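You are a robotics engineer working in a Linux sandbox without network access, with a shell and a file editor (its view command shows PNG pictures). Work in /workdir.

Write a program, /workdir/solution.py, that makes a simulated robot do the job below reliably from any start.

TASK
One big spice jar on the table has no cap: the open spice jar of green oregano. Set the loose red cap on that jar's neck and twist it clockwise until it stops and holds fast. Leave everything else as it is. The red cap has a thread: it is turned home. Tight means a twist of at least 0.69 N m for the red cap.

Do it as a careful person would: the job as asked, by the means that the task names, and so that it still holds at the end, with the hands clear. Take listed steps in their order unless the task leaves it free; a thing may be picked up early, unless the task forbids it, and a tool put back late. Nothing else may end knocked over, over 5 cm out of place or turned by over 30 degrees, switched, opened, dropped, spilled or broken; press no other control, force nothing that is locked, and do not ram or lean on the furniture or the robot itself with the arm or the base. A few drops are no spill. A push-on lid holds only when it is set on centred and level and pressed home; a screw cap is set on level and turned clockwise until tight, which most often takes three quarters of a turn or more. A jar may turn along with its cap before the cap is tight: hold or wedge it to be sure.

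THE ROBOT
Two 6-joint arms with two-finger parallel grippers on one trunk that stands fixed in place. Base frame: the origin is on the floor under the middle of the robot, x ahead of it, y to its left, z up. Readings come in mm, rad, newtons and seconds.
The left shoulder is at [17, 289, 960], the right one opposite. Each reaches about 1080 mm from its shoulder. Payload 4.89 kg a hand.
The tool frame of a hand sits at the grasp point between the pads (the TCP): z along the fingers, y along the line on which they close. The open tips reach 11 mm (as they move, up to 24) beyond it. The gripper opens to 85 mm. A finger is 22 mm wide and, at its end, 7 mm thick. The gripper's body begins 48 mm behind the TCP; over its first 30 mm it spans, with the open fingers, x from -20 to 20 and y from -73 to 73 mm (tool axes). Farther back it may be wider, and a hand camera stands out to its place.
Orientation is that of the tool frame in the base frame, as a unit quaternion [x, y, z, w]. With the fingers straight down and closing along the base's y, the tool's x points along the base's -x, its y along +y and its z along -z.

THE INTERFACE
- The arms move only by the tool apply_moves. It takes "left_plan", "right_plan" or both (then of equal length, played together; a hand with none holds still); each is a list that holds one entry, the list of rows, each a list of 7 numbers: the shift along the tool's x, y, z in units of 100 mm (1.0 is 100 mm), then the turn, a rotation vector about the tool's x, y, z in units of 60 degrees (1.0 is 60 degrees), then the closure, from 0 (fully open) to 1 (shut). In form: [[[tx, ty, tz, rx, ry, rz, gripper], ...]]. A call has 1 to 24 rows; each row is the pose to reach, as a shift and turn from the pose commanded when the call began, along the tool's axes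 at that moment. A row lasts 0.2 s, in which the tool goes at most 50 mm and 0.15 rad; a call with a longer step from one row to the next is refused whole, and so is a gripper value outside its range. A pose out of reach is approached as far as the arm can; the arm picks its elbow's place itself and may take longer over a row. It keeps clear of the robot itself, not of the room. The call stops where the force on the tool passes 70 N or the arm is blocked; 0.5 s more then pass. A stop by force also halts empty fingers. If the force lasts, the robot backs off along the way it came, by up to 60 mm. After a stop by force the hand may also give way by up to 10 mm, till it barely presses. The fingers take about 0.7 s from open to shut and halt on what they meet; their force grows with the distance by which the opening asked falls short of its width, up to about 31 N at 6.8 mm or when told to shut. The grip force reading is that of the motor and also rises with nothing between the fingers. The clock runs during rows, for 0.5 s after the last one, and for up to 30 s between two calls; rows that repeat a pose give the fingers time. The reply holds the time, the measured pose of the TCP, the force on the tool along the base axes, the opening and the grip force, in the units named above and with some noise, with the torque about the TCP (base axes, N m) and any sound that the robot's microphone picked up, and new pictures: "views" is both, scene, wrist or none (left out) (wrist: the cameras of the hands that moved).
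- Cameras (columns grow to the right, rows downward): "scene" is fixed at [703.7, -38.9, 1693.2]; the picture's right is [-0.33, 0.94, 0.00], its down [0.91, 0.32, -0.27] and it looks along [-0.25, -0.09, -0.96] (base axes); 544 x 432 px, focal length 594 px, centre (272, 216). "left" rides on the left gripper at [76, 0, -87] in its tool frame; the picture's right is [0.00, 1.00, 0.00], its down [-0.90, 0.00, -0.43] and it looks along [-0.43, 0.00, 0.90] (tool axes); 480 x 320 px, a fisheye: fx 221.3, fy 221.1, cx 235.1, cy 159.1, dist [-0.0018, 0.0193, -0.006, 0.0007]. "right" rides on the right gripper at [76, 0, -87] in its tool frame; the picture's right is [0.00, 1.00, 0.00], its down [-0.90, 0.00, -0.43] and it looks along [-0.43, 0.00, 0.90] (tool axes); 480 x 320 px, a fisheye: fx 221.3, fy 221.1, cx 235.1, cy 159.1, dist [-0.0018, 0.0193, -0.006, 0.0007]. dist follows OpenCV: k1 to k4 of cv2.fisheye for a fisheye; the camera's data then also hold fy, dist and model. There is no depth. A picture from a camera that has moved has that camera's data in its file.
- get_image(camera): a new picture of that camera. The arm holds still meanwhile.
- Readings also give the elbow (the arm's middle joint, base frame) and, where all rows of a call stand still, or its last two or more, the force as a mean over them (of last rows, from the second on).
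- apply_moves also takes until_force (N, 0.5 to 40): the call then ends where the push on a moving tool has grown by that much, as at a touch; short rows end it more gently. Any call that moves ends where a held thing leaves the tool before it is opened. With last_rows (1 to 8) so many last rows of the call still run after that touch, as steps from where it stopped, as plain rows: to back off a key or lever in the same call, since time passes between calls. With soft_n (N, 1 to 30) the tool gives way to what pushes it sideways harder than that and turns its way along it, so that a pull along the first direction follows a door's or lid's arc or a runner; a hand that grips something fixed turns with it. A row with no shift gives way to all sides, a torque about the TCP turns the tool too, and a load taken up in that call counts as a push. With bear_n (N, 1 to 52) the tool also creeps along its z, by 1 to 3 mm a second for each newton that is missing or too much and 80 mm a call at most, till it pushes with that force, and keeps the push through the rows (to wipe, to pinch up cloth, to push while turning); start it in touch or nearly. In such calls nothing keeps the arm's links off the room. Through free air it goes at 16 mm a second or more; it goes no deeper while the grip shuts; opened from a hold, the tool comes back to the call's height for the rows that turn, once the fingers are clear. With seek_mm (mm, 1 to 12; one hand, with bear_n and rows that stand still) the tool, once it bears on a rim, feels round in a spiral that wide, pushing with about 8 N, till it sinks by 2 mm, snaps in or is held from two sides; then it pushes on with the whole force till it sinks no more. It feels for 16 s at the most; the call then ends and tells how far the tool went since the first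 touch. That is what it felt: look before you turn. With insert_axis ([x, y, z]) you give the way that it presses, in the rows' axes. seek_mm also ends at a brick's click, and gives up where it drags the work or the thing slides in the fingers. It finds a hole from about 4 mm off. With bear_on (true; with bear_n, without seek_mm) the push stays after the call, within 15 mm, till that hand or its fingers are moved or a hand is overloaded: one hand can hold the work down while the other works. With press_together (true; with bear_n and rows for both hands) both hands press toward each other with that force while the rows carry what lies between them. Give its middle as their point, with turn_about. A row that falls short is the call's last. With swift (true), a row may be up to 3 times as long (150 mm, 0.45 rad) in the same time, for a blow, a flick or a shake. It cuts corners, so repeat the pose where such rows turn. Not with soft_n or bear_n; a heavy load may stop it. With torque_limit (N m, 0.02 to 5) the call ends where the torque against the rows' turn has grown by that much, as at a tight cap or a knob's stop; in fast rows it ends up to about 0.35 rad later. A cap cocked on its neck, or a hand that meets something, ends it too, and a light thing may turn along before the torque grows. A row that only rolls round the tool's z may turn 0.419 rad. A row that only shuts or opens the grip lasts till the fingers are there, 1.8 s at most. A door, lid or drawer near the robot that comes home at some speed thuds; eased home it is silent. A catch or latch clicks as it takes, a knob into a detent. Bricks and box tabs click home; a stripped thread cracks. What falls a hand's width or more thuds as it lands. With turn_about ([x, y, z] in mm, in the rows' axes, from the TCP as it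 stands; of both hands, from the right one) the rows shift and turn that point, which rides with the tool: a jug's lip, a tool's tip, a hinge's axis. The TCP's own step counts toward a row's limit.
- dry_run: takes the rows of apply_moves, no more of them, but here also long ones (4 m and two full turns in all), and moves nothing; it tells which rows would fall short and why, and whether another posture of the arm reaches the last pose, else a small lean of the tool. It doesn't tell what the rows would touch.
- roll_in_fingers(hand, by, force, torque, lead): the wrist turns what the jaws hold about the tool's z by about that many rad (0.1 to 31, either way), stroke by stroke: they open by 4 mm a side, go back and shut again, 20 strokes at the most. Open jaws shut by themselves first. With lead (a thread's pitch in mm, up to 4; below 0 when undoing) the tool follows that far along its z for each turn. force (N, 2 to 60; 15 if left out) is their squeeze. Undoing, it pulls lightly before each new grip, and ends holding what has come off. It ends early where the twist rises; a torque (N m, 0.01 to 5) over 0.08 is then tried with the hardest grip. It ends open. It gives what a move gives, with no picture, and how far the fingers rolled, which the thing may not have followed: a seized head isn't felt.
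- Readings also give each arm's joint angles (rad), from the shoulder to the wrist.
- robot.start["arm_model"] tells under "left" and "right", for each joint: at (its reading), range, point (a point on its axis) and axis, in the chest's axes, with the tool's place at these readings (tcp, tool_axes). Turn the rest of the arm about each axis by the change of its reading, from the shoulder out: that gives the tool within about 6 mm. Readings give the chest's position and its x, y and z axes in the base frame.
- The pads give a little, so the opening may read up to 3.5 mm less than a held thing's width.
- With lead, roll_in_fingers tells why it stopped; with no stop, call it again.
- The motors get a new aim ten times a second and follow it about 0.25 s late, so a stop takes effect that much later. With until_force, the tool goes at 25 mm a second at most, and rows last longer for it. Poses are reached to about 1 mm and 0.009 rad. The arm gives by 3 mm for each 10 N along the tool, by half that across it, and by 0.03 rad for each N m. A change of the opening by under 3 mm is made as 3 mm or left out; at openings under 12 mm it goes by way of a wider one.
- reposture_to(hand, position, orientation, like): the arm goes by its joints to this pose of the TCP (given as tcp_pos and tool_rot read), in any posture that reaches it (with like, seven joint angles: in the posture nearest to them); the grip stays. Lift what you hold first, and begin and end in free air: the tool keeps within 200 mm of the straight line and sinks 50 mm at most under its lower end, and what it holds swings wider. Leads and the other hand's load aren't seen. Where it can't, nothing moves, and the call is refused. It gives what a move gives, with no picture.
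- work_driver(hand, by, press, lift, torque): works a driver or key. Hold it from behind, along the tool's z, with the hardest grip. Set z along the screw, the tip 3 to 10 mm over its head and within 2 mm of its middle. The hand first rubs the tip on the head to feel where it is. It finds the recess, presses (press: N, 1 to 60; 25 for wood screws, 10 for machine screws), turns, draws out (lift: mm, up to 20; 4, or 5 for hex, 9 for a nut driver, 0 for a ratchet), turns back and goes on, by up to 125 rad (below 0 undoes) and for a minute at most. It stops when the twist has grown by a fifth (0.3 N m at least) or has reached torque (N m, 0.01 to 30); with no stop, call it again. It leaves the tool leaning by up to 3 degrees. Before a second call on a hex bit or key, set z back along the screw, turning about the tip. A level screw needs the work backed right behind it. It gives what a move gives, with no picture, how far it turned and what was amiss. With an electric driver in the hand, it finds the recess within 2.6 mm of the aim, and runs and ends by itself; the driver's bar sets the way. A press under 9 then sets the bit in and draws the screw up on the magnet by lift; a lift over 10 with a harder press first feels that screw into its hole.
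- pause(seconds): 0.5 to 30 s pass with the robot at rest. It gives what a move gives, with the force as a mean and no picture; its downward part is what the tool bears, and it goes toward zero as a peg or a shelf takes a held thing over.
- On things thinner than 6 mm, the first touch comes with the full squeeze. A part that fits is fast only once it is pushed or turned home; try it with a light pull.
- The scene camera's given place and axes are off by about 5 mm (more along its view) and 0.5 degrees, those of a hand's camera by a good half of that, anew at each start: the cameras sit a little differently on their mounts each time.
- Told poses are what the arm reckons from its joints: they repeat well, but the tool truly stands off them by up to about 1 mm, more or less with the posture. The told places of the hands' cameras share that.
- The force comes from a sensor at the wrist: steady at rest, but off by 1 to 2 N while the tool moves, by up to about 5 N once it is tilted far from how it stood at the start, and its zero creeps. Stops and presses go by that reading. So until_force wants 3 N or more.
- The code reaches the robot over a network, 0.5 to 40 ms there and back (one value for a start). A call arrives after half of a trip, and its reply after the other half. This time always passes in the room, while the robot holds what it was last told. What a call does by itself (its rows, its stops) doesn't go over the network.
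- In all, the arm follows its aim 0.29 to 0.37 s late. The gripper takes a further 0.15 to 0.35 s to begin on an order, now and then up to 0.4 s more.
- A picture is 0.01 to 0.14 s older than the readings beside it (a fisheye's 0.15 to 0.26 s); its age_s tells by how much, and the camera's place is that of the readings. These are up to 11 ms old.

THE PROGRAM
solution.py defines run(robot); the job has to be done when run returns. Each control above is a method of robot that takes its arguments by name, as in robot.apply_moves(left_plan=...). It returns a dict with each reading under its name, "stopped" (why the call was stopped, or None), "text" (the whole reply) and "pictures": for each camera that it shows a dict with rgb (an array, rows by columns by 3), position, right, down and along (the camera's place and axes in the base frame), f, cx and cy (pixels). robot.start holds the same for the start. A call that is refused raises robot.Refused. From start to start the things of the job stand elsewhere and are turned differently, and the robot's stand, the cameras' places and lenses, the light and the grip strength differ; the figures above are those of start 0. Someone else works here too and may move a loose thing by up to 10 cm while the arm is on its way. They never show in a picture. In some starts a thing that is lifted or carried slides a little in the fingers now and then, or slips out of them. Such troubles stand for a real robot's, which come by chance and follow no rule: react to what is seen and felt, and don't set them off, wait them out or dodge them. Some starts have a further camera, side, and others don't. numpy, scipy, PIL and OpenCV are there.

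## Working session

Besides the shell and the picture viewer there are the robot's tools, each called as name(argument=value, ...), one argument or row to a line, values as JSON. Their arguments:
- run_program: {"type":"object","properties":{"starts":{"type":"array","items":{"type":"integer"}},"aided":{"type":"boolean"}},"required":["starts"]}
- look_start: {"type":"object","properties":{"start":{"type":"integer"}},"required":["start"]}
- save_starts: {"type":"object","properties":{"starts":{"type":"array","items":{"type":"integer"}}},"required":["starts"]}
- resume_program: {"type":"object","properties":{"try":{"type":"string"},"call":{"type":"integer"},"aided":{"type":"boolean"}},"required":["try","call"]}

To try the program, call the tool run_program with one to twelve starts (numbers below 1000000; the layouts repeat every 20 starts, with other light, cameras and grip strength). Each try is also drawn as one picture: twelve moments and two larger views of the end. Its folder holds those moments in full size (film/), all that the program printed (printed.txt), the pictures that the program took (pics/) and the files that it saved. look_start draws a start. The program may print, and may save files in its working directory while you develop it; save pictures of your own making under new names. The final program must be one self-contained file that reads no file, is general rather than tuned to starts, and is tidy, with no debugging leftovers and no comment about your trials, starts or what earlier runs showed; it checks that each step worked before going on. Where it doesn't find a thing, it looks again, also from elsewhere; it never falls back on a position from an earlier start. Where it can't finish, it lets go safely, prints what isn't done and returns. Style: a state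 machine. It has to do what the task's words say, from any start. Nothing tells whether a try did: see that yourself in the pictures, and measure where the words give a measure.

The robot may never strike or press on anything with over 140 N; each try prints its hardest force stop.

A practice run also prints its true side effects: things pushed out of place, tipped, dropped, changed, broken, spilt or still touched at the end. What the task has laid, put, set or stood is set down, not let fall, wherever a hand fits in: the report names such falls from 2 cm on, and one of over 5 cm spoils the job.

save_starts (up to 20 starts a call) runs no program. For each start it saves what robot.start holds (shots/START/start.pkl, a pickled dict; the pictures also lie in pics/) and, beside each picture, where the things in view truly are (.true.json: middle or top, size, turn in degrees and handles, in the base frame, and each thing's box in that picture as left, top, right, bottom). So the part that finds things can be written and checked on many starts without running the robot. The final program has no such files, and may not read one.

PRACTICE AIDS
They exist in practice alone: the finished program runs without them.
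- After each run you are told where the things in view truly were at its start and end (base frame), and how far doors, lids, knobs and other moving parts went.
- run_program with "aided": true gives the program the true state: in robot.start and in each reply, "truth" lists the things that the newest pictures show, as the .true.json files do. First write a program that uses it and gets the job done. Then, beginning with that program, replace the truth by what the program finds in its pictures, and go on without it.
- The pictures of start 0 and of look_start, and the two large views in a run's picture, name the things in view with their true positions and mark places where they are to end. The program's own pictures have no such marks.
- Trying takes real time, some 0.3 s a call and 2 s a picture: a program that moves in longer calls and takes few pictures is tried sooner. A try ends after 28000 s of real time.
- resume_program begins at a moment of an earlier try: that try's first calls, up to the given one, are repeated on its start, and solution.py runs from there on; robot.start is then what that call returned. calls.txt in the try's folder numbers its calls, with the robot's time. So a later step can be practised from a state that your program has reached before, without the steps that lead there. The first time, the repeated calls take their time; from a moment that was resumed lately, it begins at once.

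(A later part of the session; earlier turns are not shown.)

```bash
cd /workdir && mkdir -p work && cat > work/mont.py <<'E'
import cv2,numpy as np,sys
def mont(files,cols,out,scale=1.0,labels=None):
    ims=[cv2.imread(f) if isinstance(f,str) else f for f in files]
    ims=[cv2.resize(i,None,fx=scale,fy=scale,interpolation=cv2.INTER_CUBIC if scale>1 else cv2.INTER_AREA) for i in ims]
    h=max(i.shape[0] for i in ims);w=max(i.shape[1] for i in ims)
    rows=(len(ims)+cols-1)//cols
    M=np.zeros((rows*h,cols*w,3),np.uint8)
    for k,i in enumerate(ims):
        r,c=divmod(k,cols);M[r*h:r*h+i.shape[0],c*w:c*w+i.shape[1]]=i
        if labels: cv2.putText(M,str(labels[k]),(c*w+4,r*h+18),0,0.6,(0,255,255),2)
    cv2.imwrite(out,M)
E
cd work; python3 -c "
from mont import *
for a,b in ((0,9),(9,18)):
  mont([f'../shots/{i}/pics/000_scene.png' for i in range(a,b)],3,f'scene{a}.png',labels=list(range(a,b)))
mont([f'../shots/{i}/pics/000_scene.png' for i in range(18,20)]+['../shots/3/pics/000_side.png'],3,f'scene18.png',labels=[18,19,'side3'])
"
cd ..; python3 - <<'E'
import json,glob,pickle
for i in range(20):
    s=pickle.load(open(f'shots/{i}/start.pkl','rb'))
    T={}
    for f in glob.glob(f'shots/{i}/pics/*.true.json'):
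        for t in json.load(open(f))['things']:
            T.setdefault((t['name'],tuple(t['centre'])),[t,[]])[1].append(f.split('_')[-1][0:2])
    print('---',i,s['left_tcp_pos'],s['right_tcp_pos'],s['chest position'], s['pictures']['scene']['position'])
    for k,(t,c) in sorted(T.items()):
        print('   ',t['name'],t['centre'],t.get('size'),t.get('yaw'),t.get('foot_top_z'),c)
E
```

```text
--- 0 [547.3, 118.2, 1070.0] [478.9, -291.9, 1164.9] [-0.1, 0.1, 960.0] [ 703.7  -38.9 1693.2]
    big spice jar [634.0, -109.0, 842.0] [72.0, 72.0, 165.0] -5.0 [760.0, 925.0] ['sc', 'ri', 'le']
    big spice jar [692.0, -235.0, 842.0] [72.0, 72.0, 165.0] -172.0 [760.0, 925.0] ['sc', 'ri', 'le']
    big spice jar [700.0, -315.0, 842.0] [72.0, 72.0, 165.0] -164.0 [760.0, 925.0] ['sc', 'ri', 'le']
    flatbread press lid [667.0, -530.0, 886.0] None None None ['sc', 'ri', 'le']
    lid [785.0, -365.0, 988.0] [32.0, 32.0, 16.0] -130.0 [980.0, 996.0] ['sc', 'ri', 'le']
    red cap [650.0, 50.0, 769.0] [56.0, 56.0, 19.0] -180.0 [760.0, 779.0] ['sc', 'ri', 'le']
    red cap [692.0, -235.0, 935.0] [56.0, 56.0, 19.0] -172.0 [925.0, 944.0] ['sc', 'ri', 'le']
    red cap [700.0, -315.0, 935.0] [56.0, 56.0, 19.0] -164.0 [925.0, 944.0] ['sc', 'ri', 'le']
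    slotted wooden block [818.0, 180.0, 852.0] [128.0, 240.0, 185.0] 179.0 [760.0, 945.0] ['sc', 'ri', 'le']
    small pot lid [765.0, -25.0, 893.0] [148.0, 148.0, 47.0] -180.0 [870.0, 917.0] ['sc', 'ri', 'le']
    steel pot [765.0, -25.0, 817.0] [144.0, 144.0, 115.0] -180.0 [760.0, 875.0] ['sc', 'ri', 'le']
    vinegar bottle [785.0, -365.0, 876.0] [68.0, 68.0, 233.0] -130.0 [760.0, 993.0] ['sc', 'ri', 'le']
--- 1 [522.2, 204.1, 1109.6] [555.0, -297.8, 1103.4] [0.2, -0.2, 960.0] [ 731.8   -5.7 1694.1]
    big spice jar [638.0, -44.0, 842.0] [72.0, 72.0, 165.0] 88.0 [760.0, 925.0] ['sc', 'ri', 'le']
    big spice jar [692.0, -185.0, 842.0] [72.0, 72.0, 165.0] -172.0 [760.0, 925.0] ['sc', 'ri', 'le']
    big spice jar [700.0, -265.0, 842.0] [72.0, 72.0, 165.0] -164.0 [760.0, 925.0] ['sc', 'ri', 'le']
    clear food tub [797.0, -122.0, 820.0] [130.0, 100.0, 120.0] -180.0 [760.0, 880.0] ['sc', 'ri', 'le']
    flatbread press lid [667.0, -480.0, 886.0] None None None ['sc', 'ri', 'le']
    gallon jug [870.0, -527.0, 891.0] [152.0, 171.0, 262.0] -160.0 [760.0, 1022.0] ['sc', 'ri', 'le']
    lid [785.0, -315.0, 988.0] [32.0, 32.0, 16.0] -130.0 [980.0, 996.0] ['sc', 'ri', 'le']
    red cap [650.0, 100.0, 769.0] [56.0, 56.0, 19.0] -180.0 [760.0, 779.0] ['sc', 'ri', 'le']
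    red cap [692.0, -185.0, 935.0] [56.0, 56.0, 19.0] -172.0 [925.0, 944.0] ['sc', 'ri', 'le']
    red cap [700.0, -265.0, 935.0] [56.0, 56.0, 19.0] -164.0 [925.0, 944.0] ['sc', 'ri', 'le']
    round flatbread press [680.0, -503.0, 891.0] [236.0, 127.0, 262.0] -152.0 [760.0, 1022.0] ['sc', 'ri', 'le']
    slotted wooden block [818.0, 230.0, 852.0] [128.0, 240.0, 185.0] 179.0 [760.0, 945.0] ['sc', 'ri', 'le']
    small pot lid [765.0, 25.0, 893.0] [148.0, 148.0, 47.0] -180.0 [870.0, 917.0] ['sc', 'ri', 'le']
    steel pot [765.0, 25.0, 817.0] [144.0, 144.0, 115.0] -180.0 [760.0, 875.0] ['sc', 'ri', 'le']
    vinegar bottle [785.0, -315.0, 876.0] [68.0, 68.0, 233.0] -130.0 [760.0, 993.0] ['sc', 'ri', 'le']
    white cap [865.0, -515.0, 1029.0] [42.0, 42.0, 13.0] -160.0 [1022.0, 1035.0] ['sc', 'ri', 'le']
--- 2 [522.5, 203.5, 1127.4] [543.7, -136.7, 1144.1] [0.1, 0.1, 960.0] [ 754.8   89.7 1665.7]
    big spice jar [682.0, -8.0, 842.0] [72.0, 72.0, 165.0] 68.0 [760.0, 925.0] ['sc', 'ri', 'le']
    big spice jar [742.0, -135.0, 842.0] [72.0, 72.0, 165.0] -172.0 [760.0, 925.0] ['sc', 'ri', 'le']
    big spice jar [750.0, -215.0, 842.0] [72.0, 72.0, 165.0] -164.0 [760.0, 925.0] ['sc', 'ri', 'le']
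    flatbread press lid [717.0, -430.0, 886.0] None None None ['sc', 'ri', 'le']
    lid [835.0, -265.0, 988.0] [32.0, 32.0, 16.0] -130.0 [980.0, 996.0] ['sc', 'ri', 'le']
    red cap [700.0, 150.0, 769.0] [56.0, 56.0, 19.0] -180.0 [760.0, 779.0] ['sc', 'ri', 'le']
    red cap [742.0, -135.0, 935.0] [56.0, 56.0, 19.0] -172.0 [925.0, 944.0] ['sc', 'ri', 'le']
    red cap [750.0, -215.0, 935.0] [56.0, 56.0, 19.0] -164.0 [925.0, 944.0] ['sc', 'ri', 'le']
    small pot lid [815.0, 75.0, 893.0] [148.0, 148.0, 47.0] -180.0 [870.0, 917.0] ['sc', 'ri', 'le']
    vinegar bottle [835.0, -265.0, 876.0] [68.0, 68.0, 233.0] -130.0 [760.0, 993.0] ['sc', 'ri', 'le']
--- 3 [577.6, 184.5, 1065.7] [586.2, -271.7, 1145.7] [0.0, 0.1, 959.9] [ 784.1 -126.  1673.2]
    big spice jar [628.0, -72.0, 842.0] [72.0, 72.0, 165.0] -80.0 [760.0, 925.0] ['si', 'sc', 'ri', 'le']
    big spice jar [692.0, -185.0, 842.0] [72.0, 72.0, 165.0] -172.0 [760.0, 925.0] ['si', 'sc', 'ri', 'le']
    big spice jar [700.0, -265.0, 842.0] [72.0, 72.0, 165.0] -164.0 [760.0, 925.0] ['si', 'sc', 'ri', 'le']
    clear food tub [797.0, -122.0, 820.0] [130.0, 100.0, 120.0] 180.0 [760.0, 880.0] ['si', 'sc', 'ri', 'le']
    flatbread press lid [667.0, -480.0, 886.0] None None None ['si', 'sc', 'ri', 'le']
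    lid [785.0, -315.0, 988.0] [32.0, 32.0, 16.0] -130.0 [980.0, 996.0] ['si', 'sc', 'ri', 'le']
    red cap [650.0, 100.0, 769.0] [56.0, 56.0, 19.0] 180.0 [760.0, 779.0] ['si', 'sc', 'ri', 'le']
    red cap [692.0, -185.0, 935.0] [56.0, 56.0, 19.0] -172.0 [925.0, 944.0] ['si', 'sc', 'ri', 'le']
    red cap [700.0, -265.0, 935.0] [56.0, 56.0, 19.0] -164.0 [925.0, 944.0] ['si', 'sc', 'ri', 'le']
    round flatbread press [679.0, -503.0, 891.0] [236.0, 127.0, 262.0] -152.0 [760.0, 1022.0] ['si', 'sc', 'ri', 'le']
    slotted wooden block [818.0, 230.0, 852.0] [128.0, 240.0, 185.0] 179.0 [760.0, 945.0] ['si', 'sc', 'ri', 'le']
    small pot lid [765.0, 25.0, 893.0] [148.0, 148.0, 47.0] 180.0 [870.0, 917.0] ['si', 'sc', 'ri', 'le']
    steel pot [765.0, 25.0, 817.0] [144.0, 144.0, 115.0] 180.0 [760.0, 875.0] ['si', 'sc', 'ri', 'le']
    vinegar bottle [785.0, -315.0, 876.0] [68.0, 68.0, 233.0] -130.0 [760.0, 993.0] ['si', 'sc', 'ri', 'le']
--- 4 [544.6, 323.1, 1106.5] [621.1, -267.5, 1113.6] [0.1, 0.1, 960.0] [ 779.1 -151.1 1720.2]
    big spice jar [683.0, 1.0, 842.0] [72.0, 72.0, 165.0] 176.0 [760.0, 925.0] ['sc', 'ri', 'le']
    big spice jar [742.0, -185.0, 842.0] [72.0, 72.0, 165.0] -172.0 [760.0, 925.0] ['sc', 'ri', 'le']
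    big spice jar [750.0, -265.0, 842.0] [72.0, 72.0, 165.0] -164.0 [760.0, 925.0] ['sc', 'ri', 'le']
    clear bag [935.0, -225.0, 808.0] None None None ['sc', 'ri', 'le']
    clear food tub [847.0, -122.0, 820.0] [130.0, 100.0, 120.0] 180.0 [760.0, 880.0] ['sc', 'ri', 'le']
    flatbread press lid [717.0, -480.0, 886.0] None None None ['sc', 'ri', 'le']
    lid [835.0, -315.0, 988.0] [32.0, 32.0, 16.0] -130.0 [980.0, 996.0] ['sc', 'ri', 'le']
    napkin ring [909.0, -225.0, 777.0] [42.0, 42.0, 30.0] -180.0 [761.0, 792.0] ['sc', 'ri', 'le']
    red cap [700.0, 100.0, 769.0] [56.0, 56.0, 19.0] 180.0 [760.0, 779.0] ['sc', 'ri', 'le']
    red cap [742.0, -185.0, 935.0] [56.0, 56.0, 19.0] -172.0 [925.0, 944.0] ['sc', 'ri', 'le']
    red cap [750.0, -265.0, 935.0] [56.0, 56.0, 19.0] -164.0 [925.0, 944.0] ['sc', 'ri', 'le']
    round flatbread press [729.0, -503.0, 891.0] [236.0, 127.0, 262.0] -152.0 [760.0, 1022.0] ['sc', 'ri', 'le']
    slotted wooden block [868.0, 230.0, 852.0] [128.0, 240.0, 185.0] 179.0 [760.0, 945.0] ['sc', 'ri', 'le']
    small pot lid [815.0, 25.0, 893.0] [148.0, 148.0, 47.0] 180.0 [870.0, 917.0] ['sc', 'ri', 'le']
    vinegar bottle [835.0, -315.0, 876.0] [68.0, 68.0, 233.0] -130.0 [760.0, 993.0] ['sc', 'ri', 'le']
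    white cap [915.0, -515.0, 1029.0] [42.0, 42.0, 13.0] -160.0 [1022.0, 1035.0] ['sc', 'ri', 'le']
--- 5 [511.8, 304.0, 1073.6] [522.1, -203.8, 1161.1] [-0.2, -0.0, 960.0] [ 577.   -57.4 1740.7]
    big spice jar [633.0, 31.0, 842.0] [72.0, 72.0, 165.0] -17.0 [760.0, 925.0] ['sc', 'ri', 'le']
    big spice jar [692.0, -135.0, 842.0] [72.0, 72.0, 165.0] -172.0 [760.0, 925.0] ['sc', 'ri', 'le']
    big spice jar [700.0, -215.0, 842.0] [72.0, 72.0, 165.0] -164.0 [760.0, 925.0] ['sc', 'ri', 'le']
    flatbread press lid [667.0, -430.0, 886.0] None None None ['sc', 'ri', 'le']
    lid [785.0, -265.0, 988.0] [32.0, 32.0, 16.0] -130.0 [980.0, 996.0] ['sc', 'ri', 'le']
    red cap [650.0, 150.0, 769.0] [56.0, 56.0, 19.0] 180.0 [760.0, 779.0] ['sc', 'ri', 'le']
    red cap [692.0, -135.0, 935.0] [56.0, 56.0, 19.0] -172.0 [925.0, 944.0] ['sc', 'ri', 'le']
    red cap [700.0, -215.0, 935.0] [56.0, 56.0, 19.0] -164.0 [925.0, 944.0] ['sc', 'ri', 'le']
    round flatbread press [679.0, -453.0, 891.0] [236.0, 127.0, 262.0] -152.0 [760.0, 1022.0] ['sc', 'ri', 'le']
    slotted wooden block [818.0, 280.0, 852.0] [128.0, 240.0, 185.0] 179.0 [760.0, 945.0] ['sc', 'ri', 'le']
    small pot lid [765.0, 75.0, 893.0] [148.0, 148.0, 47.0] 180.0 [870.0, 917.0] ['sc', 'ri', 'le']
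    steel pot [765.0, 75.0, 817.0] [144.0, 144.0, 115.0] 180.0 [760.0, 875.0] ['sc', 'ri', 'le']
    vinegar bottle [785.0, -265.0, 876.0] [68.0, 68.0, 233.0] -130.0 [760.0, 993.0] ['sc', 'ri', 'le']
--- 6 [502.1, 248.2, 1137.3] [535.7, -166.7, 1111.3] [0.1, -0.1, 960.1] [ 592.5  -90.6 1684.1]
    big spice jar [632.0, -20.0, 842.0] [72.0, 72.0, 165.0] -18.0 [760.0, 925.0] ['sc', 'ri', 'le']
    big spice jar [692.0, -135.0, 842.0] [72.0, 72.0, 165.0] -172.0 [760.0, 925.0] ['sc', 'ri', 'le']
    big spice jar [700.0, -215.0, 842.0] [72.0, 72.0, 165.0] -164.0 [760.0, 925.0] ['sc', 'ri', 'le']
    clear food tub [797.0, -72.0, 820.0] [130.0, 100.0, 120.0] 180.0 [760.0, 880.0] ['sc', 'ri', 'le']
    flatbread press lid [667.0, -430.0, 886.0] None None None ['sc', 'ri', 'le']
    lid [785.0, -265.0, 988.0] [32.0, 32.0, 16.0] -130.0 [980.0, 996.0] ['sc', 'ri', 'le']
    red cap [650.0, 150.0, 769.0] [56.0, 56.0, 19.0] 180.0 [760.0, 779.0] ['sc', 'ri', 'le']
    red cap [692.0, -135.0, 935.0] [56.0, 56.0, 19.0] -172.0 [925.0, 944.0] ['sc', 'ri', 'le']
    red cap [700.0, -215.0, 935.0] [56.0, 56.0, 19.0] -164.0 [925.0, 944.0] ['sc', 'ri', 'le']
    round flatbread press [679.0, -453.0, 891.0] [236.0, 127.0, 262.0] -152.0 [760.0, 1022.0] ['sc', 'ri', 'le']
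    slotted wooden block [818.0, 280.0, 852.0] [128.0, 240.0, 185.0] 179.0 [760.0, 945.0] ['sc', 'ri', 'le']
    small pot lid [765.0, 75.0, 893.0] [148.0, 148.0, 47.0] 180.0 [870.0, 917.0] ['sc', 'ri', 'le']
    vinegar bottle [785.0, -265.0, 876.0] [68.0, 68.0, 233.0] -130.0 [760.0, 993.0] ['sc', 'ri', 'le']
--- 7 [534.3, 279.9, 1150.5] [536.4, -162.6, 1122.3] [0.2, -0.2, 960.1] [ 815.7   55.1 1678.4]
    big spice jar [678.0, -34.0, 842.0] [72.0, 72.0, 165.0] 108.0 [760.0, 925.0] ['sc', 'ri', 'le']
    big spice jar [742.0, -185.0, 842.0] [72.0, 72.0, 165.0] -172.0 [760.0, 925.0] ['sc', 'ri', 'le']
    big spice jar [750.0, -265.0, 842.0] [72.0, 72.0, 165.0] -164.0 [760.0, 925.0] ['sc', 'ri', 'le']
    clear food tub [847.0, -122.0, 820.0] [130.0, 100.0, 120.0] -180.0 [760.0, 880.0] ['sc', 'ri', 'le']
    flatbread press lid [717.0, -480.0, 886.0] None None None ['sc', 'ri', 'le']
    lid [835.0, -315.0, 988.0] [32.0, 32.0, 16.0] -130.0 [980.0, 996.0] ['sc', 'ri', 'le']
    red cap [742.0, -185.0, 935.0] [56.0, 56.0, 19.0] -172.0 [925.0, 944.0] ['sc', 'ri', 'le']
    red cap [750.0, -265.0, 935.0] [56.0, 56.0, 19.0] -164.0 [925.0, 944.0] ['sc', 'ri', 'le']
    small pot lid [815.0, 25.0, 893.0] [148.0, 148.0, 47.0] -180.0 [870.0, 917.0] ['sc', 'ri', 'le']
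    vinegar bottle [835.0, -315.0, 876.0] [68.0, 68.0, 233.0] -130.0 [760.0, 993.0] ['sc', 'ri', 'le']
--- 8 [533.9, 170.3, 1089.2] [668.8, -372.3, 1095.7] [0.1, 0.0, 959.9] [ 781.7  157.5 2059.8]
    big spice jar [635.0, -60.0, 842.0] [72.0, 72.0, 165.0] -171.0 [760.0, 925.0] ['sc', 'ri', 'le']
    big spice jar [692.0, -185.0, 842.0] [72.0, 72.0, 165.0] -172.0 [760.0, 925.0] ['sc', 'ri', 'le']
    big spice jar [700.0, -265.0, 842.0] [72.0, 72.0, 165.0] -164.0 [760.0, 925.0] ['sc', 'ri', 'le']
    clear bag [885.0, -225.0, 808.0] None None None ['sc', 'ri', 'le']
    flatbread press lid [667.0, -480.0, 886.0] None None None ['sc', 'ri', 'le']
    gallon jug [869.0, -528.0, 891.0] [152.0, 171.0, 262.0] -160.0 [760.0, 1022.0] ['sc', 'ri', 'le']
    lid [785.0, -315.0, 988.0] [32.0, 32.0, 16.0] -130.0 [980.0, 996.0] ['sc', 'ri', 'le']
    red cap [650.0, 100.0, 769.0] [56.0, 56.0, 19.0] 180.0 [760.0, 779.0] ['sc', 'ri', 'le']
    red cap [692.0, -185.0, 935.0] [56.0, 56.0, 19.0] -172.0 [925.0, 944.0] ['sc', 'ri', 'le']
    red cap [700.0, -265.0, 935.0] [56.0, 56.0, 19.0] -164.0 [925.0, 944.0] ['sc', 'ri', 'le']
    round flatbread press [679.0, -503.0, 891.0] [236.0, 127.0, 262.0] -152.0 [760.0, 1022.0] ['sc', 'ri', 'le']
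    slotted wooden block [818.0, 230.0, 852.0] [128.0, 240.0, 185.0] 179.0 [760.0, 945.0] ['sc', 'ri', 'le']
    small pot lid [765.0, 25.0, 893.0] [148.0, 148.0, 47.0] 180.0 [870.0, 917.0] ['sc', 'ri', 'le']
    steel pot [765.0, 25.0, 817.0] [144.0, 144.0, 115.0] 180.0 [760.0, 875.0] ['sc', 'ri', 'le']
    vinegar bottle [785.0, -315.0, 876.0] [68.0, 68.0, 233.0] -130.0 [760.0, 993.0] ['sc', 'ri', 'le']
    white cap [865.0, -515.0, 1029.0] [42.0, 42.0, 13.0] -160.0 [1022.0, 1035.0] ['sc', 'ri', 'le']
--- 9 [526.0, 194.0, 1091.0] [613.6, -292.2, 1134.6] [0.0, 0.1, 959.9] [ 528.5   19.6 1739. ]
    big spice jar [627.0, -65.0, 842.0] [72.0, 72.0, 165.0] 179.0 [760.0, 925.0] ['sc', 'ri', 'le']
    big spice jar [692.0, -185.0, 842.0] [72.0, 72.0, 165.0] -172.0 [760.0, 925.0] ['sc', 'ri', 'le']
    big spice jar [700.0, -265.0, 842.0] [72.0, 72.0, 165.0] -164.0 [760.0, 925.0] ['sc', 'ri', 'le']
    clear food tub [797.0, -122.0, 820.0] [130.0, 100.0, 120.0] 180.0 [760.0, 880.0] ['sc', 'ri', 'le']
    flatbread press lid [667.0, -480.0, 886.0] None None None ['sc', 'ri', 'le']
    gallon jug [869.0, -528.0, 891.0] [152.0, 171.0, 262.0] -160.0 [760.0, 1022.0] ['sc', 'ri', 'le']
    lid [785.0, -315.0, 988.0] [32.0, 32.0, 16.0] -130.0 [980.0, 996.0] ['sc', 'ri', 'le']
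    red cap [650.0, 100.0, 769.0] [56.0, 56.0, 19.0] 180.0 [760.0, 779.0] ['sc', 'ri', 'le']
    red cap [692.0, -185.0, 935.0] [56.0, 56.0, 19.0] -172.0 [925.0, 944.0] ['sc', 'ri', 'le']
    red cap [700.0, -265.0, 935.0] [56.0, 56.0, 19.0] -164.0 [925.0, 944.0] ['sc', 'ri', 'le']
    round flatbread press [679.0, -503.0, 891.0] [236.0, 127.0, 262.0] -152.0 [760.0, 1022.0] ['sc', 'ri', 'le']
    slotted wooden block [818.0, 230.0, 852.0] [128.0, 240.0, 185.0] 179.0 [760.0, 945.0] ['sc', 'ri', 'le']
    small pot lid [765.0, 25.0, 893.0] [148.0, 148.0, 47.0] 180.0 [870.0, 917.0] ['sc', 'ri', 'le']
    steel pot [765.0, 25.0, 817.0] [144.0, 144.0, 115.0] 180.0 [760.0, 875.0] ['sc', 'ri', 'le']
    vinegar bottle [785.0, -315.0, 876.0] [68.0, 68.0, 233.0] -130.0 [760.0, 993.0] ['sc', 'ri', 'le']
    white cap [865.0, -515.0, 1029.0] [42.0, 42.0, 13.0] -160.0 [1022.0, 1035.0] ['sc', 'ri', 'le']
--- 10 [516.1, 216.9, 1084.1] [663.9, -310.1, 1088.2] [0.1, 0.0, 960.0] [ 732.6    3.8 1730.4]
    big spice jar [627.0, -42.0, 842.0] [72.0, 72.0, 165.0] -99.0 [760.0, 925.0] ['sc', 'ri', 'le']
    big spice jar [692.0, -185.0, 842.0] [72.0, 72.0, 165.0] -172.0 [760.0, 925.0] ['sc', 'ri', 'le']
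    big spice jar [700.0, -265.0, 842.0] [72.0, 72.0, 165.0] -164.0 [760.0, 925.0] ['sc', 'ri', 'le']
    clear bag [885.0, -225.0, 808.0] None None None ['sc', 'ri', 'le']
    clear food tub [797.0, -122.0, 820.0] [130.0, 100.0, 120.0] 180.0 [760.0, 880.0] ['sc', 'ri', 'le']
    flatbread press lid [667.0, -480.0, 886.0] None None None ['sc', 'ri', 'le']
    gallon jug [869.0, -528.0, 891.0] [152.0, 171.0, 262.0] -160.0 [760.0, 1022.0] ['sc', 'ri', 'le']
    lid [785.0, -315.0, 988.0] [32.0, 32.0, 16.0] -130.0 [980.0, 996.0] ['sc', 'ri', 'le']
    napkin ring [859.0, -225.0, 777.0] [42.0, 42.0, 30.0] -180.0 [761.0, 792.0] ['sc', 'ri', 'le']
    red cap [650.0, 100.0, 769.0] [56.0, 56.0, 19.0] 180.0 [760.0, 779.0] ['sc', 'ri', 'le']
    red cap [692.0, -185.0, 935.0] [56.0, 56.0, 19.0] -172.0 [925.0, 944.0] ['sc', 'ri', 'le']
    red cap [700.0, -265.0, 935.0] [56.0, 56.0, 19.0] -164.0 [925.0, 944.0] ['sc', 'ri', 'le']
    round flatbread press [679.0, -503.0, 891.0] [236.0, 127.0, 262.0] -152.0 [760.0, 1022.0] ['sc', 'ri', 'le']
    slotted wooden block [818.0, 230.0, 852.0] [128.0, 240.0, 185.0] 179.0 [760.0, 945.0] ['sc', 'ri', 'le']
    small pot lid [765.0, 25.0, 893.0] [148.0, 148.0, 47.0] 180.0 [870.0, 917.0] ['sc', 'ri', 'le']
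    vinegar bottle [785.0, -315.0, 876.0] [68.0, 68.0, 233.0] -130.0 [760.0, 993.0] ['sc', 'ri', 'le']
--- 11 [514.3, 223.3, 1152.7] [650.9, -309.7, 1114.3] [-0.0, 0.0, 960.2] [ 724.4    7.6 1737.4]
    big spice jar [632.0, -67.0, 842.0] [72.0, 72.0, 165.0] -173.0 [760.0, 925.0] ['sc', 'ri', 'le']
    big spice jar [692.0, -235.0, 842.0] [72.0, 72.0, 165.0] -172.0 [760.0, 925.0] ['sc', 'ri', 'le']
    big spice jar [700.0, -315.0, 842.0] [72.0, 72.0, 165.0] -164.0 [760.0, 925.0] ['sc', 'ri', 'le']
    clear bag [885.0, -275.0, 808.0] None None None ['sc', 'ri', 'le']
    clear food tub [797.0, -172.0, 820.0] [130.0, 100.0, 120.0] 180.0 [760.0, 880.0] ['sc', 'ri', 'le']
    flatbread press lid [667.0, -530.0, 886.0] None None None ['sc', 'ri', 'le']
    gallon jug [869.0, -578.0, 891.0] [152.0, 171.0, 262.0] -160.0 [760.0, 1022.0] ['sc', 'ri', 'le']
    lid [785.0, -365.0, 988.0] [32.0, 32.0, 16.0] -130.0 [980.0, 996.0] ['sc', 'ri', 'le']
    napkin ring [859.0, -275.0, 777.0] [42.0, 42.0, 30.0] -180.0 [761.0, 792.0] ['sc', 'ri', 'le']
    napkin ring [911.0, -275.0, 777.0] [42.0, 42.0, 30.0] 180.0 [762.0, 792.0] ['sc', 'ri', 'le']
    red cap [692.0, -235.0, 935.0] [56.0, 56.0, 19.0] -172.0 [925.0, 944.0] ['sc', 'ri', 'le']
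    red cap [700.0, -315.0, 935.0] [56.0, 56.0, 19.0] -164.0 [925.0, 944.0] ['sc', 'ri', 'le']
    round flatbread press [679.0, -553.0, 891.0] [236.0, 127.0, 262.0] -152.0 [760.0, 1022.0] ['sc', 'ri', 'le']
    small pot lid [765.0, -25.0, 893.0] [148.0, 148.0, 47.0] 180.0 [870.0, 917.0] ['sc', 'ri', 'le']
    vinegar bottle [785.0, -365.0, 876.0] [68.0, 68.0, 233.0] -130.0 [760.0, 993.0] ['sc', 'ri', 'le']
    white cap [865.0, -565.0, 1029.0] [42.0, 42.0, 13.0] -160.0 [1022.0, 1035.0] ['sc', 'ri', 'le']
--- 12 [567.1, 366.1, 1122.5] [538.7, -155.6, 1151.5] [-0.3, -0.0, 960.1] [ 472.    53.1 1744.2]
    big spice jar [675.0, 47.0, 842.0] [72.0, 72.0, 165.0] -85.0 [760.0, 925.0] ['sc', 'ri', 'le']
    big spice jar [742.0, -135.0, 842.0] [72.0, 72.0, 165.0] -172.0 [760.0, 925.0] ['sc', 'ri', 'le']
    big spice jar [750.0, -215.0, 842.0] [72.0, 72.0, 165.0] -164.0 [760.0, 925.0] ['sc', 'ri', 'le']
    flatbread press lid [717.0, -430.0, 886.0] None None None ['sc', 'ri', 'le']
    lid [835.0, -265.0, 988.0] [32.0, 32.0, 16.0] -130.0 [980.0, 996.0] ['sc', 'ri', 'le']
    red cap [700.0, 150.0, 769.0] [56.0, 56.0, 19.0] 180.0 [760.0, 779.0] ['sc', 'ri', 'le']
    red cap [742.0, -135.0, 935.0] [56.0, 56.0, 19.0] -172.0 [925.0, 944.0] ['sc', 'ri', 'le']
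    red cap [750.0, -215.0, 935.0] [56.0, 56.0, 19.0] -164.0 [925.0, 944.0] ['sc', 'ri', 'le']
    slotted wooden block [868.0, 280.0, 852.0] [128.0, 240.0, 185.0] 179.0 [760.0, 945.0] ['sc', 'ri', 'le']
    vinegar bottle [835.0, -265.0, 876.0] [68.0, 68.0, 233.0] -130.0 [760.0, 993.0] ['sc', 'ri', 'le']
--- 13 [541.7, 143.6, 1164.7] [606.7, -226.5, 1120.1] [0.1, -0.1, 960.0] [ 771.6 -138.6 1662.2]
    big spice jar [679.0, -81.0, 842.0] [72.0, 72.0, 165.0] -174.0 [760.0, 925.0] ['sc', 'ri', 'le']
    big spice jar [742.0, -235.0, 842.0] [72.0, 72.0, 165.0] -172.0 [760.0, 925.0] ['sc', 'ri', 'le']
    big spice jar [750.0, -315.0, 842.0] [72.0, 72.0, 165.0] -164.0 [760.0, 925.0] ['sc', 'ri', 'le']
    clear food tub [847.0, -172.0, 820.0] [130.0, 100.0, 120.0] 180.0 [760.0, 880.0] ['sc', 'ri', 'le']
    flatbread press lid [717.0, -530.0, 886.0] None None None ['sc', 'ri', 'le']
    lid [835.0, -365.0, 988.0] [32.0, 32.0, 16.0] -130.0 [980.0, 996.0] ['sc', 'ri', 'le']
    red cap [700.0, 50.0, 769.0] [56.0, 56.0, 19.0] 180.0 [760.0, 779.0] ['sc', 'ri', 'le']
    red cap [742.0, -235.0, 935.0] [56.0, 56.0, 19.0] -172.0 [925.0, 944.0] ['sc', 'ri', 'le']
    red cap [750.0, -315.0, 935.0] [56.0, 56.0, 19.0] -164.0 [925.0, 944.0] ['sc', 'ri', 'le']
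    round flatbread press [729.0, -553.0, 891.0] [236.0, 127.0, 262.0] -152.0 [760.0, 1022.0] ['sc', 'ri', 'le']
    small pot lid [815.0, -25.0, 893.0] [148.0, 148.0, 47.0] 180.0 [870.0, 917.0] ['sc', 'ri', 'le']
    steel pot [815.0, -25.0, 817.0] [144.0, 144.0, 115.0] 180.0 [760.0, 875.0] ['sc', 'ri', 'le']
    vinegar bottle [835.0, -365.0, 876.0] [68.0, 68.0, 233.0] -130.0 [760.0, 993.0] ['sc', 'ri', 'le']
--- 14 [608.0, 279.7, 1145.4] [503.7, -247.4, 1066.3] [-0.1, 0.2, 960.1] [ 793.    -2.6 1720.3]
    big spice jar [682.0, -40.0, 842.0] [72.0, 72.0, 165.0] 70.0 [760.0, 925.0] ['sc', 'ri', 'le']
    big spice jar [742.0, -235.0, 842.0] [72.0, 72.0, 165.0] -172.0 [760.0, 925.0] ['sc', 'ri', 'le']
    big spice jar [750.0, -315.0, 842.0] [72.0, 72.0, 165.0] -164.0 [760.0, 925.0] ['sc', 'ri', 'le']
    clear food tub [847.0, -172.0, 820.0] [130.0, 100.0, 120.0] 180.0 [760.0, 880.0] ['sc', 'ri', 'le']
    flatbread press lid [717.0, -530.0, 886.0] None None None ['sc', 'ri', 'le']
    lid [835.0, -365.0, 988.0] [32.0, 32.0, 16.0] -130.0 [980.0, 996.0] ['sc', 'ri', 'le']
    red cap [742.0, -235.0, 935.0] [56.0, 56.0, 19.0] -172.0 [925.0, 944.0] ['sc', 'ri', 'le']
    red cap [750.0, -315.0, 935.0] [56.0, 56.0, 19.0] -164.0 [925.0, 944.0] ['sc', 'ri', 'le']
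    round flatbread press [729.0, -553.0, 891.0] [236.0, 127.0, 262.0] -152.0 [760.0, 1022.0] ['sc', 'ri', 'le']
    slotted wooden block [868.0, 180.0, 852.0] [128.0, 240.0, 185.0] 179.0 [760.0, 945.0] ['sc', 'ri', 'le']
    small pot lid [815.0, -25.0, 893.0] [148.0, 148.0, 47.0] 180.0 [870.0, 917.0] ['sc', 'ri', 'le']
    vinegar bottle [835.0, -365.0, 876.0] [68.0, 68.0, 233.0] -130.0 [760.0, 993.0] ['sc', 'ri', 'le']
--- 15 [520.0, 209.2, 1136.2] [514.5, -223.4, 1150.8] [-0.0, 0.1, 960.0] [ 777.5  -40.3 1666. ]
    big spice jar [632.0, -78.0, 842.0] [72.0, 72.0, 165.0] 175.0 [760.0, 925.0] ['sc', 'ri', 'le']
    big spice jar [692.0, -185.0, 842.0] [72.0, 72.0, 165.0] -172.0 [760.0, 925.0] ['sc', 'ri', 'le']
    big spice jar [700.0, -265.0, 842.0] [72.0, 72.0, 165.0] -164.0 [760.0, 925.0] ['sc', 'ri', 'le']
    flatbread press lid [667.0, -480.0, 886.0] None None None ['sc', 'ri', 'le']
    lid [785.0, -315.0, 988.0] [32.0, 32.0, 16.0] -130.0 [980.0, 996.0] ['sc', 'ri', 'le']
    red cap [650.0, 100.0, 769.0] [56.0, 56.0, 19.0] 180.0 [760.0, 779.0] ['sc', 'ri', 'le']
    red cap [692.0, -185.0, 935.0] [56.0, 56.0, 19.0] -172.0 [925.0, 944.0] ['sc', 'ri', 'le']
    red cap [700.0, -265.0, 935.0] [56.0, 56.0, 19.0] -164.0 [925.0, 944.0] ['sc', 'ri', 'le']
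    round flatbread press [679.0, -503.0, 891.0] [236.0, 127.0, 262.0] -152.0 [760.0, 1022.0] ['sc', 'ri', 'le']
    slotted wooden block [818.0, 230.0, 852.0] [128.0, 240.0, 185.0] 179.0 [760.0, 945.0] ['sc', 'ri', 'le']
    small pot lid [765.0, 25.0, 893.0] [148.0, 148.0, 47.0] 180.0 [870.0, 917.0] ['sc', 'ri', 'le']
    vinegar bottle [785.0, -315.0, 876.0] [68.0, 68.0, 233.0] -130.0 [760.0, 993.0] ['sc', 'ri', 'le']
--- 16 [566.7, 268.3, 1127.5] [542.3, -141.1, 1141.4] [0.1, 0.1, 959.9] [ 449.3   89.7 1694.1]
    big spice jar [626.0, 20.0, 842.0] [72.0, 72.0, 165.0] -96.0 [760.0, 925.0] ['sc', 'ri', 'le']
    big spice jar [692.0, -135.0, 842.0] [72.0, 72.0, 165.0] -172.0 [760.0, 925.0] ['sc', 'ri', 'le']
    big spice jar [700.0, -215.0, 842.0] [72.0, 72.0, 165.0] -164.0 [760.0, 925.0] ['sc', 'ri', 'le']
    clear food tub [797.0, -72.0, 820.0] [130.0, 100.0, 120.0] -180.0 [760.0, 880.0] ['sc', 'ri', 'le']
    flatbread press lid [667.0, -430.0, 886.0] None None None ['sc', 'ri', 'le']
    lid [785.0, -265.0, 988.0] [32.0, 32.0, 16.0] -130.0 [980.0, 996.0] ['sc', 'ri', 'le']
    red cap [650.0, 150.0, 769.0] [56.0, 56.0, 19.0] -180.0 [760.0, 779.0] ['sc', 'ri', 'le']
    red cap [692.0, -135.0, 935.0] [56.0, 56.0, 19.0] -172.0 [925.0, 944.0] ['sc', 'ri', 'le']
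    red cap [700.0, -215.0, 935.0] [56.0, 56.0, 19.0] -164.0 [925.0, 944.0] ['sc', 'ri', 'le']
    round flatbread press [680.0, -453.0, 891.0] [236.0, 127.0, 262.0] -152.0 [760.0, 1022.0] ['sc', 'ri', 'le']
    slotted wooden block [818.0, 280.0, 852.0] [128.0, 240.0, 185.0] 179.0 [760.0, 945.0] ['sc', 'ri', 'le']
    small pot lid [765.0, 75.0, 893.0] [148.0, 148.0, 47.0] -180.0 [870.0, 917.0] ['sc', 'ri', 'le']
    steel pot [765.0, 75.0, 817.0] [144.0, 144.0, 115.0] -180.0 [760.0, 875.0] ['sc', 'ri', 'le']
    vinegar bottle [785.0, -265.0, 876.0] [68.0, 68.0, 233.0] -130.0 [760.0, 993.0] ['sc', 'ri', 'le']
--- 17 [537.5, 158.7, 1146.9] [629.2, -365.5, 1105.0] [0.1, 0.0, 960.1] [ 423.9  -14.6 1737. ]
    big spice jar [637.0, -61.0, 842.0] [72.0, 72.0, 165.0] 87.0 [760.0, 925.0] ['sc', 'ri', 'le']
    big spice jar [692.0, -235.0, 842.0] [72.0, 72.0, 165.0] -172.0 [760.0, 925.0] ['sc', 'ri', 'le']
    big spice jar [700.0, -315.0, 842.0] [72.0, 72.0, 165.0] -164.0 [760.0, 925.0] ['sc', 'ri', 'le']
    clear bag [885.0, -275.0, 808.0] None None None ['sc', 'ri', 'le']
    clear food tub [797.0, -172.0, 820.0] [130.0, 100.0, 120.0] 180.0 [760.0, 880.0] ['sc', 'ri', 'le']
    flatbread press lid [667.0, -530.0, 886.0] None None None ['sc', 'ri', 'le']
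    gallon jug [869.0, -578.0, 891.0] [152.0, 171.0, 262.0] -160.0 [760.0, 1022.0] ['sc', 'ri', 'le']
    lid [785.0, -365.0, 988.0] [32.0, 32.0, 16.0] -130.0 [980.0, 996.0] ['sc', 'ri', 'le']
    napkin ring [859.0, -275.0, 777.0] [42.0, 42.0, 30.0] -180.0 [761.0, 792.0] ['sc', 'ri', 'le']
    red cap [650.0, 50.0, 769.0] [56.0, 56.0, 19.0] 180.0 [760.0, 779.0] ['sc', 'ri', 'le']
    red cap [692.0, -235.0, 935.0] [56.0, 56.0, 19.0] -172.0 [925.0, 944.0] ['sc', 'ri', 'le']
    red cap [700.0, -315.0, 935.0] [56.0, 56.0, 19.0] -164.0 [925.0, 944.0] ['sc', 'ri', 'le']
    round flatbread press [679.0, -553.0, 891.0] [236.0, 127.0, 262.0] -152.0 [760.0, 1022.0] ['sc', 'ri', 'le']
    small pot lid [765.0, -25.0, 893.0] [148.0, 148.0, 47.0] 180.0 [870.0, 917.0] ['sc', 'ri', 'le']
    vinegar bottle [785.0, -365.0, 876.0] [68.0, 68.0, 233.0] -130.0 [760.0, 993.0] ['sc', 'ri', 'le']
    white cap [865.0, -565.0, 1029.0] [42.0, 42.0, 13.0] -160.0 [1022.0, 1035.0] ['sc', 'ri', 'le']
--- 18 [583.3, 209.7, 1121.9] [537.3, -161.0, 1119.6] [0.1, -0.0, 960.0] [ 666.9  -32.5 1660.8]
    big spice jar [638.0, -41.0, 842.0] [72.0, 72.0, 165.0] 177.0 [760.0, 925.0] ['sc', 'ri', 'le']
    big spice jar [692.0, -185.0, 842.0] [72.0, 72.0, 165.0] -172.0 [760.0, 925.0] ['sc', 'ri', 'le']
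    big spice jar [700.0, -265.0, 842.0] [72.0, 72.0, 165.0] -164.0 [760.0, 925.0] ['sc', 'ri', 'le']
    clear food tub [797.0, -122.0, 820.0] [130.0, 100.0, 120.0] -180.0 [760.0, 880.0] ['sc', 'ri', 'le']
    flatbread press lid [667.0, -480.0, 886.0] None None None ['sc', 'ri', 'le']
    lid [785.0, -315.0, 988.0] [32.0, 32.0, 16.0] -130.0 [980.0, 996.0] ['sc', 'ri', 'le']
    red cap [650.0, 100.0, 769.0] [56.0, 56.0, 19.0] -180.0 [760.0, 779.0] ['sc', 'ri', 'le']
    red cap [692.0, -185.0, 935.0] [56.0, 56.0, 19.0] -172.0 [925.0, 944.0] ['sc', 'ri', 'le']
    red cap [700.0, -265.0, 935.0] [56.0, 56.0, 19.0] -164.0 [925.0, 944.0] ['sc', 'ri', 'le']
    slotted wooden block [818.0, 230.0, 852.0] [128.0, 240.0, 185.0] 179.0 [760.0, 945.0] ['sc', 'ri', 'le']
    small pot lid [765.0, 25.0, 893.0] [148.0, 148.0, 47.0] -180.0 [870.0, 917.0] ['sc', 'ri', 'le']
    steel pot [765.0, 25.0, 817.0] [144.0, 144.0, 115.0] -180.0 [760.0, 875.0] ['sc', 'ri', 'le']
    vinegar bottle [785.0, -315.0, 876.0] [68.0, 68.0, 233.0] -130.0 [760.0, 993.0] ['sc', 'ri', 'le']
--- 19 [484.2, 282.1, 1109.6] [539.6, -150.2, 1157.3] [-0.0, -0.1, 960.1] [ 737.2  -81.9 1667.8]
    big spice jar [629.0, 15.0, 842.0] [72.0, 72.0, 165.0] 10.0 [760.0, 925.0] ['sc', 'ri', 'le']
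    big spice jar [692.0, -185.0, 842.0] [72.0, 72.0, 165.0] -172.0 [760.0, 925.0] ['sc', 'ri', 'le']
    big spice jar [700.0, -265.0, 842.0] [72.0, 72.0, 165.0] -164.0 [760.0, 925.0] ['sc', 'ri', 'le']
    clear food tub [797.0, -122.0, 820.0] [130.0, 100.0, 120.0] 180.0 [760.0, 880.0] ['sc', 'ri', 'le']
    flatbread press lid [667.0, -480.0, 886.0] None None None ['sc', 'ri', 'le']
    lid [785.0, -315.0, 988.0] [32.0, 32.0, 16.0] -130.0 [980.0, 996.0] ['sc', 'ri', 'le']
    red cap [650.0, 100.0, 769.0] [56.0, 56.0, 19.0] 180.0 [760.0, 779.0] ['sc', 'ri', 'le']
    red cap [692.0, -185.0, 935.0] [56.0, 56.0, 19.0] -172.0 [925.0, 944.0] ['sc', 'ri', 'le']
    red cap [700.0, -265.0, 935.0] [56.0, 56.0, 19.0] -164.0 [925.0, 944.0] ['sc', 'ri', 'le']
    slotted wooden block [818.0, 230.0, 852.0] [128.0, 240.0, 185.0] 179.0 [760.0, 945.0] ['sc', 'ri', 'le']
    small pot lid [765.0, 25.0, 893.0] [148.0, 148.0, 47.0] 180.0 [870.0, 917.0] ['sc', 'ri', 'le']
    vinegar bottle [785.0, -315.0, 876.0] [68.0, 68.0, 233.0] -130.0 [760.0, 993.0] ['sc', 'ri', 'le']
```

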